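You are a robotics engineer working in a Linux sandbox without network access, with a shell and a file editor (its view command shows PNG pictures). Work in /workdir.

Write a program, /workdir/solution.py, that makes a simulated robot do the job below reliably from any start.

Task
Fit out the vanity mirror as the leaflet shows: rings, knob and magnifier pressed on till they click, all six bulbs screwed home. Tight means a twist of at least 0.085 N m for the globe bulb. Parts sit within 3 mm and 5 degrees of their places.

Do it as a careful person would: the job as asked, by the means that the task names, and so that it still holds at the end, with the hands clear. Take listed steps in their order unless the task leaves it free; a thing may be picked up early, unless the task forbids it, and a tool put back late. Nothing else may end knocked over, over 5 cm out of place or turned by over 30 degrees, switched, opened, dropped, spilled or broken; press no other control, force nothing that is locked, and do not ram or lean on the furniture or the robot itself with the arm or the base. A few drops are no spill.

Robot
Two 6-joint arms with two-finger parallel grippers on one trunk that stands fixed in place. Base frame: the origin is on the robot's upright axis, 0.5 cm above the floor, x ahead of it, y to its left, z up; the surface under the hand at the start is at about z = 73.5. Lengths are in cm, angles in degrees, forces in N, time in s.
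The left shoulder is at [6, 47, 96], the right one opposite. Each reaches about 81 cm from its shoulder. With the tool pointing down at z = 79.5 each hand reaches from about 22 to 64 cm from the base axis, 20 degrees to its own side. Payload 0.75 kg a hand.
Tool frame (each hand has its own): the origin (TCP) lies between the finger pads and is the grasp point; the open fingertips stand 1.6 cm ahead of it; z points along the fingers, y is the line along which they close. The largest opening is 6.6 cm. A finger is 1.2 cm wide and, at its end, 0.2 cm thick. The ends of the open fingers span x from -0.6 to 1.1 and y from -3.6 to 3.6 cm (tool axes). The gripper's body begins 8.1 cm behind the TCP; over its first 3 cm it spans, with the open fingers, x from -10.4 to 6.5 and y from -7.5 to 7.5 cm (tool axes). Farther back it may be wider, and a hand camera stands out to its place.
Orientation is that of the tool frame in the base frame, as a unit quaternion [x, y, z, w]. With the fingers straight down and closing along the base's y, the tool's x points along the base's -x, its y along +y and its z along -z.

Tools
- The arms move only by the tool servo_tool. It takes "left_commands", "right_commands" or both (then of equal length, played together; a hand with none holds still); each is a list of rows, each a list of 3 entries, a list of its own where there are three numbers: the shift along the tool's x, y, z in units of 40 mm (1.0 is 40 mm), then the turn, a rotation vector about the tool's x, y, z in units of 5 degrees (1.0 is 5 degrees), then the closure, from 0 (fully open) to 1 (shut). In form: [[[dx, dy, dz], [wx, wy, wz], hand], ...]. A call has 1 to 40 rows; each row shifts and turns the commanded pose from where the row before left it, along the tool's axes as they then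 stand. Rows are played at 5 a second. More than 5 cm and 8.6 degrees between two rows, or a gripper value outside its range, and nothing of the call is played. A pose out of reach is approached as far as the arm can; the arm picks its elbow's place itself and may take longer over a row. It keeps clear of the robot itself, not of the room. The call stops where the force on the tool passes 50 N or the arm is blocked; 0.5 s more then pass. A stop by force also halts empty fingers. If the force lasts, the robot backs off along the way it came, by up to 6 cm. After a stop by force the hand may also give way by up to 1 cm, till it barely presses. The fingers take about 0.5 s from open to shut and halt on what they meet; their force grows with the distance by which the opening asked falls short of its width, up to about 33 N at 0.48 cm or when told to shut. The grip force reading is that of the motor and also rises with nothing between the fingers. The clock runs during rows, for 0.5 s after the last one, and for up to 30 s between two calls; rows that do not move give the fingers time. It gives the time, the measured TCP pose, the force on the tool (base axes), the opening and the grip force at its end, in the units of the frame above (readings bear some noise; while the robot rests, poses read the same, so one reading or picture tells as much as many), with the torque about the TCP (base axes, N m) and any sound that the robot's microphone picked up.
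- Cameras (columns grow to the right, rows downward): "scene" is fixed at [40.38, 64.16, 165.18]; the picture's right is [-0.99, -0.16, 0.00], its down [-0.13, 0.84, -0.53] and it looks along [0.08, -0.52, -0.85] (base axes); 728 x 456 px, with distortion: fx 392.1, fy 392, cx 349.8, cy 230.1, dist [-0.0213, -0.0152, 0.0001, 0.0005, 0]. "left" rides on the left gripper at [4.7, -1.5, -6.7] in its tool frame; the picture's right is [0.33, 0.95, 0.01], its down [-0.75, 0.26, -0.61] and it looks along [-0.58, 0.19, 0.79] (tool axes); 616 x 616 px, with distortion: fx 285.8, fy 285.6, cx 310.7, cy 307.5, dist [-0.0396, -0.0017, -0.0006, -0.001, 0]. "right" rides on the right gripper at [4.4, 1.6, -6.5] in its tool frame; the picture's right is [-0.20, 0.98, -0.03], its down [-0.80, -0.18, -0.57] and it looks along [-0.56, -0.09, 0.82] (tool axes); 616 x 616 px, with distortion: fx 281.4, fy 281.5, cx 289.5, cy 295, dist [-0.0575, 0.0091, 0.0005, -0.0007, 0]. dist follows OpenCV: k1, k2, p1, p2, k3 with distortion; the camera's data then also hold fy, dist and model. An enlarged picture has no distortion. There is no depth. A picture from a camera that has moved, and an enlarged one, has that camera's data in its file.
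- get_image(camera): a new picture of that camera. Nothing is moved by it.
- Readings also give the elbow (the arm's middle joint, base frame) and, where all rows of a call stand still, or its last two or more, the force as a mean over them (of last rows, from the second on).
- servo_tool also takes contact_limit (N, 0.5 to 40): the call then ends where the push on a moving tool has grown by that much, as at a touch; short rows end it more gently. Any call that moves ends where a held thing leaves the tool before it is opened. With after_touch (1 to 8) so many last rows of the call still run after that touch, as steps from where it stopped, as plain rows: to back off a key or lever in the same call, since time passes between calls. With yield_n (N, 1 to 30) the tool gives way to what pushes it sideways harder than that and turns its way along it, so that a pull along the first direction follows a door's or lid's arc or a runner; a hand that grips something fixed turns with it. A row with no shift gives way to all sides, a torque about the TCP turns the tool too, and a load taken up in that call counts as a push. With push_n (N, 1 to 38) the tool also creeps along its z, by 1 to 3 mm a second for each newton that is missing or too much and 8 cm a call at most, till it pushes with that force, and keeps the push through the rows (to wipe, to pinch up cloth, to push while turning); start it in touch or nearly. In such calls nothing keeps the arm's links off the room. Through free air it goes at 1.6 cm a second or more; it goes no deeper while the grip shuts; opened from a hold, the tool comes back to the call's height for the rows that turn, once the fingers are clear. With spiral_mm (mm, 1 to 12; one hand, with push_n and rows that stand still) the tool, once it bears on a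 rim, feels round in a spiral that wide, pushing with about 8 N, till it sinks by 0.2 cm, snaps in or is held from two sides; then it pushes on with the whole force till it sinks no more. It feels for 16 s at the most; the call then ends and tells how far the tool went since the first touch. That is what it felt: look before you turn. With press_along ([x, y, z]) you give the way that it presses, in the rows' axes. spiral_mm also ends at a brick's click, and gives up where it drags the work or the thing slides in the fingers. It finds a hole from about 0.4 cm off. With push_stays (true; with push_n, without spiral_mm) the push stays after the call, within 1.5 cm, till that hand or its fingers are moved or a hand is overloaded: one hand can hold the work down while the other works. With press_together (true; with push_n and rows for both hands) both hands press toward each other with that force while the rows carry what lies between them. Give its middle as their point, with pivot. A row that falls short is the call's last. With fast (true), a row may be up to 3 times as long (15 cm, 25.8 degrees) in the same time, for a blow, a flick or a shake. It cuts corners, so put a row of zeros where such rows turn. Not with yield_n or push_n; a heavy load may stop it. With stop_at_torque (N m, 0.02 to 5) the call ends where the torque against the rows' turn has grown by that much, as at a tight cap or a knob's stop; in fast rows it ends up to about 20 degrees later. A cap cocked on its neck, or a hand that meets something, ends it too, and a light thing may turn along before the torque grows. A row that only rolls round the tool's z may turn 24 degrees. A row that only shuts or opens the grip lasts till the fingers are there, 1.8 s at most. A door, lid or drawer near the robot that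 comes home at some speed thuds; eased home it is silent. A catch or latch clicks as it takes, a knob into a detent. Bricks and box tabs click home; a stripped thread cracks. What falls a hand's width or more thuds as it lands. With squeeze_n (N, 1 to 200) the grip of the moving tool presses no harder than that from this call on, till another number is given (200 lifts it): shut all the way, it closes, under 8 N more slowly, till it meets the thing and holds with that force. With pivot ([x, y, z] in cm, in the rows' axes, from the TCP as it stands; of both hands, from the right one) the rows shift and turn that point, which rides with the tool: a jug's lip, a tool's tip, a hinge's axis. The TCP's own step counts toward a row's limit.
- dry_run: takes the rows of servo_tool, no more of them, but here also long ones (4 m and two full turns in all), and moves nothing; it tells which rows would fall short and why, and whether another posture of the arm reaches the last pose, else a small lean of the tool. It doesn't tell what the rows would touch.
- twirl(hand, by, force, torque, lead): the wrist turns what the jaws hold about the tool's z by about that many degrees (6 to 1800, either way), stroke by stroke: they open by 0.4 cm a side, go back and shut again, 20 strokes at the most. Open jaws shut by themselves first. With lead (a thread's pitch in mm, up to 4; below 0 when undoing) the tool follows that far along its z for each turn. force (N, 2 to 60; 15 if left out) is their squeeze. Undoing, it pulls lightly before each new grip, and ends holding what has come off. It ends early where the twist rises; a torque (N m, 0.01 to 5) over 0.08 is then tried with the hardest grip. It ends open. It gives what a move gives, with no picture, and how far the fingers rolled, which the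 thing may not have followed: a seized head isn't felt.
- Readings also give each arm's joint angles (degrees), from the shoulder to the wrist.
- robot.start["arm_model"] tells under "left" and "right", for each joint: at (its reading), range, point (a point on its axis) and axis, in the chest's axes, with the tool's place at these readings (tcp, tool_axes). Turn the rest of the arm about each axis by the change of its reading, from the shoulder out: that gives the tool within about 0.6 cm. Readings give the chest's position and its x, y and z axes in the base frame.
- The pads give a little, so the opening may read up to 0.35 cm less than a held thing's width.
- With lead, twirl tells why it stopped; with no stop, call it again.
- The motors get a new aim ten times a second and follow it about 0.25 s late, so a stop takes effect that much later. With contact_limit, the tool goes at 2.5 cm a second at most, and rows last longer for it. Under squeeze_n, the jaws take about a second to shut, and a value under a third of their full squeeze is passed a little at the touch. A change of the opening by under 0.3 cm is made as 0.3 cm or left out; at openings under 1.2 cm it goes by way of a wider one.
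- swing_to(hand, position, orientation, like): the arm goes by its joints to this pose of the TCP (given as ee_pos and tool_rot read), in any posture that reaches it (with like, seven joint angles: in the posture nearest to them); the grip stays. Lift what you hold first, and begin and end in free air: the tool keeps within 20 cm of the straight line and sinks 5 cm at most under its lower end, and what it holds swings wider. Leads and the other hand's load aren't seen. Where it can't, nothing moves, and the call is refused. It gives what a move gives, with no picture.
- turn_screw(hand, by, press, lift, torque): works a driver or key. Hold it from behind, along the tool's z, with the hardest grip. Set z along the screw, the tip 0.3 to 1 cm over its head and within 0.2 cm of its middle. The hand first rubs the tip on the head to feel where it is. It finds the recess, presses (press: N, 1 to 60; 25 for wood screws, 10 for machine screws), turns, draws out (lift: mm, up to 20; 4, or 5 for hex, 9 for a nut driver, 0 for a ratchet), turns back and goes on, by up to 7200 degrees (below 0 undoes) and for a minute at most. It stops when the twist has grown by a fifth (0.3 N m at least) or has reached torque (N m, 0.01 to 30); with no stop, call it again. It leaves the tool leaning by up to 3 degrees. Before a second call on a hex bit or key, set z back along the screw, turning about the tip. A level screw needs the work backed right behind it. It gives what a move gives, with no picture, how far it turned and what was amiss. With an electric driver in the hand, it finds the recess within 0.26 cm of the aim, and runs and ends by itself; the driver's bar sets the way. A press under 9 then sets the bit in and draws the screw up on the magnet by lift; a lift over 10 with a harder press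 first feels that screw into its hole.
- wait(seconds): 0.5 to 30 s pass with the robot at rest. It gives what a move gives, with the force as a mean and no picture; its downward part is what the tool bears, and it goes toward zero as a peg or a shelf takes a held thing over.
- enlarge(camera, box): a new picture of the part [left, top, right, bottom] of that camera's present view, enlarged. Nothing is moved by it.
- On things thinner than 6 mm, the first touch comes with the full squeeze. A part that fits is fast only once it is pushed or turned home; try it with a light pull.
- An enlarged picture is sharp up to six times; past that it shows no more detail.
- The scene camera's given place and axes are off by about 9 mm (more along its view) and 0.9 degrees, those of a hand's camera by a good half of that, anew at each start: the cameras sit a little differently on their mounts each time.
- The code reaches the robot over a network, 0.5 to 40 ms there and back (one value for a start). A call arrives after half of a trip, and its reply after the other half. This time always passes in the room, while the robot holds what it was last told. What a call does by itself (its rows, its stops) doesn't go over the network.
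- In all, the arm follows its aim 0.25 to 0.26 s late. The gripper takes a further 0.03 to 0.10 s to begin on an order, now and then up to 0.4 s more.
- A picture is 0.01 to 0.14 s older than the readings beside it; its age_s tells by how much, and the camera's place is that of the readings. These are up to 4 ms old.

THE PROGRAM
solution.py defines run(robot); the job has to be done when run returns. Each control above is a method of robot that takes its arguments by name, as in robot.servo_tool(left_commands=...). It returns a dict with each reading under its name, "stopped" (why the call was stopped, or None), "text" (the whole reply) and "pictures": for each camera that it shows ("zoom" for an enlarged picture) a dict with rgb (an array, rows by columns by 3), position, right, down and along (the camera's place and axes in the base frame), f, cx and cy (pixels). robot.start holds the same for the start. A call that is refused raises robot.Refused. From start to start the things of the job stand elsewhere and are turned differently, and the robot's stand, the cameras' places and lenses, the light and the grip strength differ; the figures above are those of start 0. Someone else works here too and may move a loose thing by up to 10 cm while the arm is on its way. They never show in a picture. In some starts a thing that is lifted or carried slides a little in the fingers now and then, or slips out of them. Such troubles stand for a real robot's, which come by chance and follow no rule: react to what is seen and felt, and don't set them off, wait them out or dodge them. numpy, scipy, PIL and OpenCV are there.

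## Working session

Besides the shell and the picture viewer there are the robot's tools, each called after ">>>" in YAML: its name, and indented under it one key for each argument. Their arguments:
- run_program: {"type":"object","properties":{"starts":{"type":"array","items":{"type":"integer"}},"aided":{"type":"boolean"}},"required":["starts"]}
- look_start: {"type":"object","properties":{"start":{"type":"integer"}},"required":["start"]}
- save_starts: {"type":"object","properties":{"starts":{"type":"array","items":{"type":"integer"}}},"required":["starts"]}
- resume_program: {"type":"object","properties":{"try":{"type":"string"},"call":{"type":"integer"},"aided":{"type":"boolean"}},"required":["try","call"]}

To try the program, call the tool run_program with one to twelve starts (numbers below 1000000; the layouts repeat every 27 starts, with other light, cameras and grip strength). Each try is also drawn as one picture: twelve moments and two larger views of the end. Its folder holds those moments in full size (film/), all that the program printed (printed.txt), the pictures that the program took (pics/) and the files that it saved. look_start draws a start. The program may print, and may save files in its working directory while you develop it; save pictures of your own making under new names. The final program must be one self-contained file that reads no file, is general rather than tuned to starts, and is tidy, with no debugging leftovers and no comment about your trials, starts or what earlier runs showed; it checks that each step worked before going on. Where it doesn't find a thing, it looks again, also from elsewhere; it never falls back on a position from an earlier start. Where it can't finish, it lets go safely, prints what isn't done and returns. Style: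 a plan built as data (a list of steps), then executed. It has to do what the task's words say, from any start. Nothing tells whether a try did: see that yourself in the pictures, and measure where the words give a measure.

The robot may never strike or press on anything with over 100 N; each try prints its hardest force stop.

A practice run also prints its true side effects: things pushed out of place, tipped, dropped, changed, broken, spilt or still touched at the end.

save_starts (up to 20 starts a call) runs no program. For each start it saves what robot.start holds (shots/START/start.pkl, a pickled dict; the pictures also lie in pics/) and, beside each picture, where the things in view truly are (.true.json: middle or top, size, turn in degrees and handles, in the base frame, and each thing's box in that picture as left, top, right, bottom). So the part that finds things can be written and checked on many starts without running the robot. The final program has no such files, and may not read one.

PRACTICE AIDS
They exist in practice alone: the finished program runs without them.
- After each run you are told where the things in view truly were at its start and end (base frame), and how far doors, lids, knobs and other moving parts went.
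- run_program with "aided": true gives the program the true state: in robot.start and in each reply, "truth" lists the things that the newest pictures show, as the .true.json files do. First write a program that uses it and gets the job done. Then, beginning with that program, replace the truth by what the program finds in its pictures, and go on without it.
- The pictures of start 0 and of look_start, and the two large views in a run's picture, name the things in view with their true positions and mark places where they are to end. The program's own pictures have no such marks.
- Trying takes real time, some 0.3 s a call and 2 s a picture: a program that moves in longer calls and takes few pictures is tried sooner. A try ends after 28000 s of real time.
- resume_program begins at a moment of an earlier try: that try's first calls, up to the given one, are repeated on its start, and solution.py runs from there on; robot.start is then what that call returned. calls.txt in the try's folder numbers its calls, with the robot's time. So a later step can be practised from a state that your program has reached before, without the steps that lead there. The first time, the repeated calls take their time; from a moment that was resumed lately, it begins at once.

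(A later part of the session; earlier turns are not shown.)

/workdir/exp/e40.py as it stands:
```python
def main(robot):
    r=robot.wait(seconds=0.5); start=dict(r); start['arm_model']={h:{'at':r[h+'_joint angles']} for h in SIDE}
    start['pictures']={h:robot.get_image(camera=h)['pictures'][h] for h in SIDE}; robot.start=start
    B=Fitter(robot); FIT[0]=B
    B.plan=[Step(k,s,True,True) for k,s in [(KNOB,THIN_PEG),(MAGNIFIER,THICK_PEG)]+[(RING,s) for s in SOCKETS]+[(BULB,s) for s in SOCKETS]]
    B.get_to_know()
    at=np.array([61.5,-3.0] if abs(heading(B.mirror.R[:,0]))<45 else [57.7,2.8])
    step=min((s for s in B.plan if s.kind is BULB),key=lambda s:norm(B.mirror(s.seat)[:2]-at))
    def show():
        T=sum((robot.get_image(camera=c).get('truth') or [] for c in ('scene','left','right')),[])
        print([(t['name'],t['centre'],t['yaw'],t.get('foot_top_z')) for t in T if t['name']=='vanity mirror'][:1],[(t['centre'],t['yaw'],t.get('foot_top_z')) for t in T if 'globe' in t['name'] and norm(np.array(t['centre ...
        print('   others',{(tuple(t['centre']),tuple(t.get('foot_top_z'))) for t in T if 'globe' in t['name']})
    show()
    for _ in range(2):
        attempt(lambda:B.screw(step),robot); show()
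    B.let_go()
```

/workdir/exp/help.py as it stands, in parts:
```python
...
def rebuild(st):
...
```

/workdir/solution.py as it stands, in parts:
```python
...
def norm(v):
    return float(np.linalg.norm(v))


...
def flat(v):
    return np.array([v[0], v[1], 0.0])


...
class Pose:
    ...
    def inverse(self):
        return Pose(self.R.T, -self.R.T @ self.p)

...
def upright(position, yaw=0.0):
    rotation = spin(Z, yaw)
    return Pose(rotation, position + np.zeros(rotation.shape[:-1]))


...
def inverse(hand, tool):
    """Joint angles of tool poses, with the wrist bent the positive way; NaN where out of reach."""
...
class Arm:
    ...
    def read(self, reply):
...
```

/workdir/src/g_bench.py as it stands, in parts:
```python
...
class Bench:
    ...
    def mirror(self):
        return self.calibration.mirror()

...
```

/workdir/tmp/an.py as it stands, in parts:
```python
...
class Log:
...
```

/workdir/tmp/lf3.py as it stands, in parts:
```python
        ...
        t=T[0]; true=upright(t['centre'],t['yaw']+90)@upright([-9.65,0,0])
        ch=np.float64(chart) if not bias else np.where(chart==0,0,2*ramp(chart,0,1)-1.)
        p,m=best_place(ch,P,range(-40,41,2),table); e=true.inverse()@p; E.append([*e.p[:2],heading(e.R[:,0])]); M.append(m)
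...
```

```bash
cd /workdir && cp bak/solution_ctx12b.py solution.py; cat > tmp/sy.py <<'E'
# sy.py RUNPREFIX..: for each bulb: true yaw (mirror frame) at insertion and after each round -> tmp/sy.pkl
NOSHOW=1
exec(open('/workdir/tmp/an.py').read())
import gc
def rel(T,seat,r=1.0):
    m=[t for t in T or [] if t['name']=='vanity mirror']
    if not m: return None
    M=upright(np.array(m[0]['centre']),m[0]['yaw']).inverse()
    for t in T:
        p=M(t['centre'])
        if 'globe' in t['name'] and norm(flat(p-seat))<r: return ((t['yaw']-m[0]['yaw'])%360,round(p[2],2),t.get('tilt'))
OUT=pickle.load(open('/workdir/tmp/sy.pkl','rb')) if os.path.exists('/workdir/tmp/sy.pkl') else {}
for d in sorted(sum((glob.glob(f'/workdir/runs/{r}*') for r in sys.argv[1:]),[])):
    if not os.path.exists(d+'/log.pkl'): continue
    G=Log(d); rows=[]; cur=None; T=None
    for e in G.L:
        if e['call']=='get_image': T=e['r'].get('truth')
        t=e.get('tag')
        if t=='>put_on' and e['args'][2][1]=='bulb': cur=dict(seat=e['args'][2][2],ins=[],rounds=[],tw=None,ok=False); rows.append(cur); ph='ins'
        elif cur is None: continue
        elif t=='<put_on': ph=''
        elif e['call']=='get_image' and ph=='ins': cur['ins'].append(rel(T,cur['seat']))
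        elif t=='<screwing_pose': R=e['result']; cur.update(hand=R[0][1],lean=round(math.degrees(math.acos(min(-R[1][2,2],1)))),span=R[2],n=e['n'])
        elif t=='<tighten': cur['tw']=e['result']
        elif t=='<bulb_height': cur['rounds'].append((e['n'],rel(T,cur['seat']),e['result'],cur['tw'])); cur['tw']=None
        elif t=='<screw': cur['ok']=True
    OUT[d.split('/')[-1]]=rows; del G; gc.collect()
pickle.dump(OUT,open('/workdir/tmp/sy.pkl','wb'))
E
python tmp/sy.py 046 047 048 057 058 063; cat > tmp/sy2.py <<'E'
import pickle,sys,numpy as np,collections
O=pickle.load(open('/workdir/tmp/sy.pkl','rb')); D=collections.defaultdict(list); unk=0
for r,rows in O.items():
    if len(sys.argv)>1 and not any(r.startswith(a) for a in sys.argv[1:]): continue
    for c in rows:
        if not c['ok']: continue
        ins=[i for i in c['ins'] if i]; f=c['rounds'][-1][1]
        if not ins or not f: unk+=1; continue
        d=(f[0]-ins[-1][0]+90)%360-90; D[c['lean']].append(int(d))
        if abs(d)>5: print(r,c['n'],c['hand'],'lean',c['lean'],'short',d,'ins',ins[-1],[(n,x and int((x[0]-ins[-1][0]+20)%360-20),round(h,3),t and round(t,2)) for n,x,h,t in c['rounds']])
for l in sorted(D): print(l,len(D[l]),sorted(collections.Counter(D[l]).items()))
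print('unknown',unk)
E
python tmp/sy2.py | sed 's/np.float64//g' | cut -c1-260 | tail -60
```

```text
046_start354 809 left lean 30 short 54.0 ins (128.0, (4.6), 0) [(818, -19, (5.401), None), (838, 157, (5.268), None), (858, 334, (5.136), None), (913, 99, (4.649), None), (927, 54, (4.629), (0.27))]
046_start358 777 left lean 30 short -22.0 ins (123.0, (4.9), 1) [(786, 338, (5.405), None), (827, 231, (5.061), None), (857, 268, (4.771), None), (877, 104, (4.629), None), (907, 338, (4.563), (0.26))]
047_start365 767 left lean 8 short -20.0 ins (65.0, (4.8), 0) [(775, -20, (5.446), None), (793, 274, (5.145), None), (808, 66, (4.693), None), (820, -20, (4.596), None), (832, -20, (4.624), (0.47))]
047_start369 711 left lean 0 short -12.0 ins (56.0, (4.9), 1) [(719, -12, (5.452), None), (733, 46, (4.913), None), (747, 33, (4.619), None), (768, -12, (4.569), (0.38))]
047_start371 549 right lean 0 short -12.0 ins (94.0, (4.8), 1) [(559, -20, (5.389), None), (574, 32, (4.87), None), (585, 73, (4.622), None), (606, -12, (4.546), (0.3))]
048_start386 422 right lean 25 short -12.0 ins (132.0, (4.8), 0) [(433, 336, (5.418), None), (474, 27, (4.911), None), (500, 17, (4.589), None), (524, -12, (4.589), (0.31))]
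057_start409 695 right lean 0 short -14.0 ins (174.0, (4.6), 0) [(706, 332, (5.409), None), (720, 33, (4.905), None), (734, 29, (4.607), None), (752, -14, (4.565), (0.43))]
058_start424 601 right lean 0 short -26.0 ins (146.0, (4.7), 6) [(611, 338, (5.38), None), (626, 43, (4.89), None), (640, 58, (4.588), None), (661, 334, (4.585), (0.33))]
063_start454 795 left lean 25 short 25.0 ins (198.0, (4.6), 0) [(804, -20, (5.384), None), (848, 65, (4.867), None), (859, 14, (4.866), None), (882, 59, (4.629), None), (895, 25, (4.591), (0.23))]
0 228 [(-26, 1), (-14, 1), (-12, 2), (-2, 3), (-1, 52), (0, 117), (1, 48), (2, 3), (3, 1)]
8 36 [(-20, 1), (-1, 7), (0, 24), (1, 4)]
15 50 [(-2, 2), (-1, 15), (0, 22), (1, 10), (4, 1)]
20 27 [(-1, 10), (0, 9), (1, 6), (2, 1), (5, 1)]
25 12 [(-12, 1), (-1, 3), (0, 4), (1, 3), (25, 1)]
30 11 [(-22, 1), (-1, 2), (0, 4), (1, 2), (2, 1), (54, 1)]
35 1 [(0, 1)]
40 4 [(-1, 3), (0, 1)]
45 5 [(-1, 2), (0, 2), (2, 1)]
unknown 43
```

```bash
cd /workdir && cat > tmp/st.py <<'E'
# st.py RUN lo hi: strokes of a screw
NOSHOW=1
exec(open('/workdir/tmp/an.py').read())
G=Log(sys.argv[1]); lo,hi=int(sys.argv[2]),int(sys.argv[3]); B=None
for e in G.L:
    if e['call']=='start' or not lo<=e['n']<=hi: continue
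    t=e.get('tag')
    if t=='<screwing_pose': R=e['result']; print('pose',R[0][1],round(math.degrees(math.acos(min(-R[1][2,2],1)))),R[2],R[3])
    if t=='<bulb_height':
        B=rebuild(e['state']); a=[a for a in B.arms if a.hand==e['args'][1][1]][0]; g=B.mirror(e['args'][2][2])+Z*e['result']; print(e['n'],'height %.3f'%e['result'],B.mirror.p)
    if e['call']=='servo_tool' and B:
        rows=e['kw'].get(a.hand+'_commands')
        if not rows or rows[-1][2]<0.9: continue
        a.read(e['r']); P=a.pose
        print(e['n'],'roll %4.0f'%(5*sum(r[1][2] for r in rows)),'sq',e['kw'].get('squeeze_n'),'w %.2f'%a.opening,'gf',e['r'][a.hand+'_grip_force'],'globe',P.inverse()(g),'tilt %.2f'%P.R[2,1],'Tz %.2f'%(-a.torque@P.R[:,2]),'Tv %.2f'%((a.torque+np.cross(P.p-g,a.force)/100)[2]),'F',a.force@P.R,(a.stopped or '')[:70])
E
python tmp/st.py 068_start615 60 135; echo; python tmp/st.py 046_start354 809 927 | cut -c1-170
```

```text
pose right 45 [np.float64(-18.0), np.float64(18.0)] 5.7
72 height 4.607 [49.84 -0.95 76.49]
77 roll   29 sq 4.5 w 3.40 gf 1.9 globe [-0.71  0.03 -0.3 ] tilt 0.13 Tz -0.01 Tv 0.03 F [ 3.54 -4.54 -3.37] stopped in row 8 (right hand): the held thing left the tool; the comma
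78 roll    2 sq 12 w 3.38 gf 11.7 globe [-0.72  0.04 -0.3 ] tilt 0.14 Tz 0.27 Tv 0.05 F [0.6  0.07 2.52] 
90 height 4.612 [49.86 -0.99 76.49]
pose right 45 [np.float64(-18.0), np.float64(18.0)] 5.7
101 height 4.593 [49.84 -0.98 76.49]
106 roll   29 sq 4.5 w 3.53 gf 3.4 globe [-0.44  0.04 -0.26] tilt 0.14 Tz -0.05 Tv -0.13 F [-4.04  6.92  1.22] 
109 roll   29 sq 4.5 w 3.36 gf 4.3 globe [-0.98  0.14 -0.46] tilt 0.13 Tz 0.08 Tv -0.07 F [ 1.87  0.79 -1.35] 
112 roll   29 sq 4.5 w 3.38 gf 3.5 globe [-0.63  0.13 -0.41] tilt 0.13 Tz 0.13 Tv -0.04 F [-0.76  0.04 -0.8 ] stopped in row 8 (right hand): the held thing left the tool; the comma
113 roll    2 sq 12 w 3.36 gf 13.5 globe [-0.65  0.14 -0.38] tilt 0.14 Tz 0.32 Tv 0.03 F [2.36 2.42 6.72] 
125 height 4.600 [49.86 -1.08 76.49]

pose left 30 [np.float64(-30.0), np.float64(30.0)] 6.2
818 height 5.401 [48.18 -8.02 76.5 ]
823 roll   59 sq 4.5 w 3.43 gf 3.2 globe [-0.26  0.01 -0.39] tilt 0.24 Tz 0.10 Tv 0.04 F [ 8.05 -3.61 -4.24] 
826 roll   59 sq 4.5 w 3.54 gf 2.8 globe [-0.3   0.02 -0.38] tilt 0.23 Tz 0.10 Tv 0.03 F [ 2.56 -1.26 -1.28] 
829 roll   59 sq 4.5 w 3.46 gf 3.8 globe [-0.3   0.03 -0.54] tilt 0.24 Tz 0.04 Tv 0.02 F [-0.1   0.88  0.52] 
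832 roll   59 sq 4.5 w 3.40 gf 3.2 globe [-0.52  0.08 -0.63] tilt 0.24 Tz 0.01 Tv 0.01 F [ 1.36 -0.44 -2.52] stopped in row 9 (left hand): the held thing left the tool; t
838 height 5.268 [48.14 -7.99 76.5 ]
843 roll   59 sq 4.5 w 3.46 gf 3.2 globe [-0.23  0.01 -0.52] tilt 0.24 Tz -0.00 Tv 0.01 F [-0.57  1.25  0.64] 
846 roll   59 sq 4.5 w 3.56 gf 2.4 globe [-0.13  0.05 -0.54] tilt 0.24 Tz 0.09 Tv 0.05 F [ 4.26 -1.25 -2.96] 
849 roll   59 sq 4.5 w 3.43 gf 4.1 globe [-0.21  0.07 -0.67] tilt 0.24 Tz 0.06 Tv 0.02 F [-2.75  2.63  0.61] 
852 roll   59 sq 4.5 w 3.40 gf 3.6 globe [-0.31  0.1  -0.75] tilt 0.24 Tz 0.03 Tv -0.02 F [-0.24  0.47 -1.01] stopped in row 9 (left hand): the held thing left the tool; 
858 height 5.136 [48.09 -7.98 76.5 ]
863 roll   59 sq 4.5 w 3.51 gf 1.2 globe [-0.16  0.06 -0.73] tilt 0.24 Tz 0.06 Tv 0.08 F [-7.67  3.63  3.27] 
866 roll   59 sq 4.5 w 3.43 gf 4.3 globe [-0.75  0.11 -1.1 ] tilt 0.23 Tz 0.11 Tv 0.02 F [ 9.85 -3.79 -3.44] 
871 roll   59 sq 4.5 w 3.43 gf 2.2 globe [-0.41  0.1  -0.52] tilt 0.24 Tz 0.01 Tv -0.01 F [-3.87  1.85  1.61] 
874 roll   59 sq 4.5 w 3.54 gf 3.2 globe [-0.07  0.17 -0.18] tilt 0.24 Tz 0.02 Tv 0.00 F [-0.65  0.6   0.26] 
877 roll   59 sq 4.5 w 3.67 gf 2.1 globe [ 0.01  0.21 -0.02] tilt 0.24 Tz 0.06 Tv 0.04 F [-6.83  3.74  4.67] 
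881 roll   59 sq 4.5 w 3.46 gf 2.7 globe [-0.65  0.19 -0.79] tilt 0.23 Tz 0.08 Tv 0.04 F [ 8.82 -4.13 -5.63] 
885 roll   59 sq 4.5 w 3.40 gf 2.1 globe [-0.5   0.23 -0.86] tilt 0.23 Tz 0.04 Tv 0.03 F [-10.09   5.69   2.58] 
889 roll   59 sq 4.5 w 3.70 gf 2.3 globe [0.28 0.22 0.13] tilt 0.22 Tz 0.13 Tv 0.09 F [-4.78  1.83  3.31] 
893 roll   59 sq 4.5 w 3.65 gf 3.5 globe [ 0.09  0.3  -0.11] tilt 0.22 Tz 0.09 Tv 0.05 F [-2.49 -0.17  0.65] 
897 roll   59 sq 4.5 w 3.54 gf 3.0 globe [-0.32  0.3  -0.5 ] tilt 0.22 Tz 0.06 Tv 0.02 F [-0.71 -0.15  0.09] 
900 roll   59 sq 4.5 w 3.46 gf 2.5 globe [-0.32  0.29 -0.63] tilt 0.22 Tz 0.04 Tv 0.04 F [-4.42  0.73  0.32] 
903 roll   59 sq 4.5 w 3.43 gf 3.3 globe [-0.45  0.33 -0.74] tilt 0.22 Tz 0.08 Tv 0.03 F [ 2.91 -2.25 -2.93] 
907 roll   59 sq 4.5 w 3.59 gf 5.0 globe [-0.03  0.33 -0.47] tilt 0.22 Tz 0.03 Tv 0.01 F [ 1.45 -1.88 -2.55] 
913 height 4.649 [47.86 -7.83 76.5 ]
918 roll   53 sq 4.5 w 3.59 gf 2.2 globe [-0.04  0.   -0.11] tilt 0.20 Tz -0.01 Tv -0.02 F [-1.28  0.92  1.22] stopped in row 9 (left hand): the held thing left the tool;
919 roll    2 sq 12 w 3.56 gf 12.1 globe [-0.05 -0.01 -0.11] tilt 0.20 Tz 0.17 Tv 0.04 F [-0.95  1.45  4.05] 
920 roll    2 sq 12 w 3.56 gf 12.1 globe [-0.07 -0.01 -0.12] tilt 0.21 Tz 0.13 Tv -0.00 F [-0.74  0.12  4.44] 
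921 roll    2 sq 12 w 3.56 gf 11.6 globe [-0.09  0.01 -0.13] tilt 0.23 Tz 0.27 Tv 0.10 F [-2.02  2.08  4.21] 
927 height 4.629 [47.84 -7.8  76.5 ]
```

```bash
cd /workdir && python tmp/st.py 063_start454 795 895 | cut -c1-170; echo;  python tmp/st.py 069_start570 60 135 | cut -c1-170
```

```text
pose left 25 [np.float64(-36.0), np.float64(36.0)] 6.2
804 height 5.384 [43.76 -4.83 76.33]
809 roll   66 sq 4.5 w 3.49 gf 2.5 globe [-0.16  0.05 -0.48] tilt 0.23 Tz 0.07 Tv 0.02 F [ 2.92 -1.38 -0.94] 
812 roll   66 sq 4.5 w 3.58 gf 4.2 globe [-0.    0.09 -0.43] tilt 0.23 Tz 0.05 Tv 0.01 F [ 6.15 -3.82 -3.4 ] 
815 roll   66 sq 4.5 w 3.42 gf 4.1 globe [-0.12  0.13 -0.6 ] tilt 0.23 Tz 0.09 Tv 0.04 F [-1.74  2.01  1.19] 
818 roll   66 sq 4.5 w 3.52 gf 3.3 globe [-0.16  0.13 -0.64] tilt 0.23 Tz 0.10 Tv 0.03 F [-2.03  2.52  0.44] 
821 roll   66 sq 4.5 w 3.46 gf 3.2 globe [-0.08  0.15 -0.63] tilt 0.23 Tz 0.04 Tv 0.04 F [-5.93  5.46  0.75] 
824 roll   66 sq 4.5 w 3.49 gf 2.6 globe [-0.15  0.16 -0.62] tilt 0.23 Tz 0.04 Tv 0.03 F [-0.39 -0.26 -0.13] 
827 roll   66 sq 4.5 w 3.52 gf 3.5 globe [-0.33  0.19 -0.84] tilt 0.23 Tz 0.08 Tv 0.03 F [-4.68  3.66  1.97] 
831 roll   66 sq 4.5 w 3.71 gf 3.2 globe [ 0.1   0.17 -0.1 ] tilt 0.23 Tz 0.05 Tv 0.02 F [-0.62  1.33  0.13] 
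834 roll   66 sq 4.5 w 3.84 gf 3.9 globe [0.27 0.21 0.  ] tilt 0.22 Tz 0.01 Tv 0.02 F [-6.54  4.35  3.79] 
837 roll   66 sq 4.5 w 3.71 gf 2.3 globe [0.13 0.24 0.07] tilt 0.23 Tz 0.05 Tv 0.03 F [-1.59  0.41  0.61] 
841 roll   66 sq 4.5 w 3.55 gf 3.1 globe [-0.59  0.26 -0.81] tilt 0.22 Tz 0.04 Tv 0.05 F [ 8.59 -4.86 -4.43] 
848 height 4.867 [43.63 -4.93 76.33]
853 roll   70 sq 4.5 w 3.52 gf 2.2 globe [-0.18  0.04 -0.3 ] tilt 0.24 Tz 0.02 Tv -0.02 F [ 2.47 -1.42 -1.08] stopped in row 10 (left hand): the held thing left the tool;
859 height 4.866 [43.65 -4.98 76.33]
864 roll   69 sq 4.5 w 3.49 gf 2.1 globe [-0.09  0.04 -0.45] tilt 0.24 Tz 0.08 Tv 0.04 F [-4.55  3.11 -0.08] 
867 roll   69 sq 4.5 w 3.46 gf 3.1 globe [-0.39  0.08 -0.6 ] tilt 0.24 Tz 0.09 Tv 0.08 F [ 4.94 -2.93 -2.4 ] 
870 roll   69 sq 4.5 w 3.58 gf 2.6 globe [-0.06  0.13 -0.47] tilt 0.24 Tz 0.01 Tv -0.00 F [ 3.92 -3.23 -2.79] 
873 roll   69 sq 4.5 w 3.46 gf 3.3 globe [-0.08  0.13 -0.57] tilt 0.24 Tz 0.01 Tv 0.01 F [-4.64  3.52  0.29] 
876 roll   69 sq 4.5 w 3.46 gf 2.8 globe [-0.24  0.16 -0.68] tilt 0.23 Tz 0.05 Tv 0.03 F [ 1.72 -1.64 -2.07] 
882 height 4.629 [43.56 -4.92 76.33]
887 roll   51 sq 4.5 w 3.58 gf 1.7 globe [-0.02  0.11 -0.13] tilt 0.16 Tz -0.03 Tv -0.05 F [ 7.34 -2.68 -2.47] stopped in row 9 (left hand): the held thing left the tool;
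888 roll    2 sq 12 w 3.55 gf 11.8 globe [ 0.01  0.1  -0.15] tilt 0.17 Tz 0.14 Tv 0.04 F [-3.3   1.68  1.15] 
889 roll    2 sq 12 w 3.55 gf 11.2 globe [ 0.01  0.11 -0.15] tilt 0.18 Tz 0.23 Tv 0.06 F [ 2.52 -0.07  0.91] 
895 height 4.591 [43.51 -4.92 76.33]

pose left 30 [np.float64(-30.0), np.float64(30.0)] 6.2
72 height 4.590 [46.99 -7.76 76.55]
77 roll   47 sq 4.5 w 3.44 gf 4.5 globe [-0.74  0.05 -0.64] tilt 0.18 Tz 0.32 Tv 0.30 F [ 5.36 -5.9  -2.71] 
83 roll   47 sq 4.5 w 3.63 gf 3.8 globe [0.03 0.15 0.06] tilt 0.19 Tz 0.15 Tv 0.20 F [ 6.36 -9.65  1.62] 
86 roll   47 sq 4.5 w 3.72 gf 3.8 globe [0.59 0.18 0.28] tilt 0.18 Tz 0.27 Tv 0.20 F [-1.02 -2.15 -0.6 ] 
89 roll   47 sq 4.5 w 3.67 gf 3.6 globe [0.63 0.26 0.23] tilt 0.18 Tz -0.01 Tv 0.00 F [ 0.08 -0.81 -0.68] stopped in row 9 (left hand): the held thing left the tool; the 
90 roll    2 sq 12 w 3.63 gf 12.3 globe [0.63 0.24 0.2 ] tilt 0.19 Tz 0.20 Tv 0.06 F [-1.31 -0.4  -4.93] 
97 height 4.588 [46.84 -7.62 76.55]
pose left 25 [np.float64(-36.0), np.float64(36.0)] 5.18
108 height 4.593 [46.84 -7.59 76.54]
113 roll   51 sq 4.5 w 3.46 gf 3.0 globe [-0.17 -0.   -0.43] tilt 0.17 Tz -0.00 Tv -0.02 F [-9.26  7.12  0.99] stopped in row 9 (left hand): the held thing left the tool;
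114 roll    2 sq 12 w 3.40 gf 12.0 globe [-0.21  0.05 -0.39] tilt 0.17 Tz 0.41 Tv 0.44 F [ 6.2  -5.19  2.89] 
123 height 4.576 [46.82 -7.56 76.54]
```

```bash
cd /workdir && ls && wc -l src/*.py solution.py && cat build.sh
```

```text
__pycache__
bak
build.sh
exp
pics
runs
shots
solution.py
src
start0
tmp
   174 src/a_base.py
   221 src/b_vision.py
   148 src/c_shapes.py
    84 src/d_calibration.py
   262 src/e_arm.py
   252 src/f_search.py
   354 src/g_bench.py
   214 src/h_routes.py
   466 src/i_fitter.py
    36 src/j_run.py
  2211 solution.py
  4422 total
#!/bin/bash
# build.sh        -> final solution.py ; build.sh e5 -> dev experiment
cd /workdir
if [ -z "$1" ]; then cat src/*.py > solution.py; else cat src/*.py exp/dev.py exp/help.py exp/$1.py > solution.py; fi
python -m py_compile solution.py && wc -l solution.py
```

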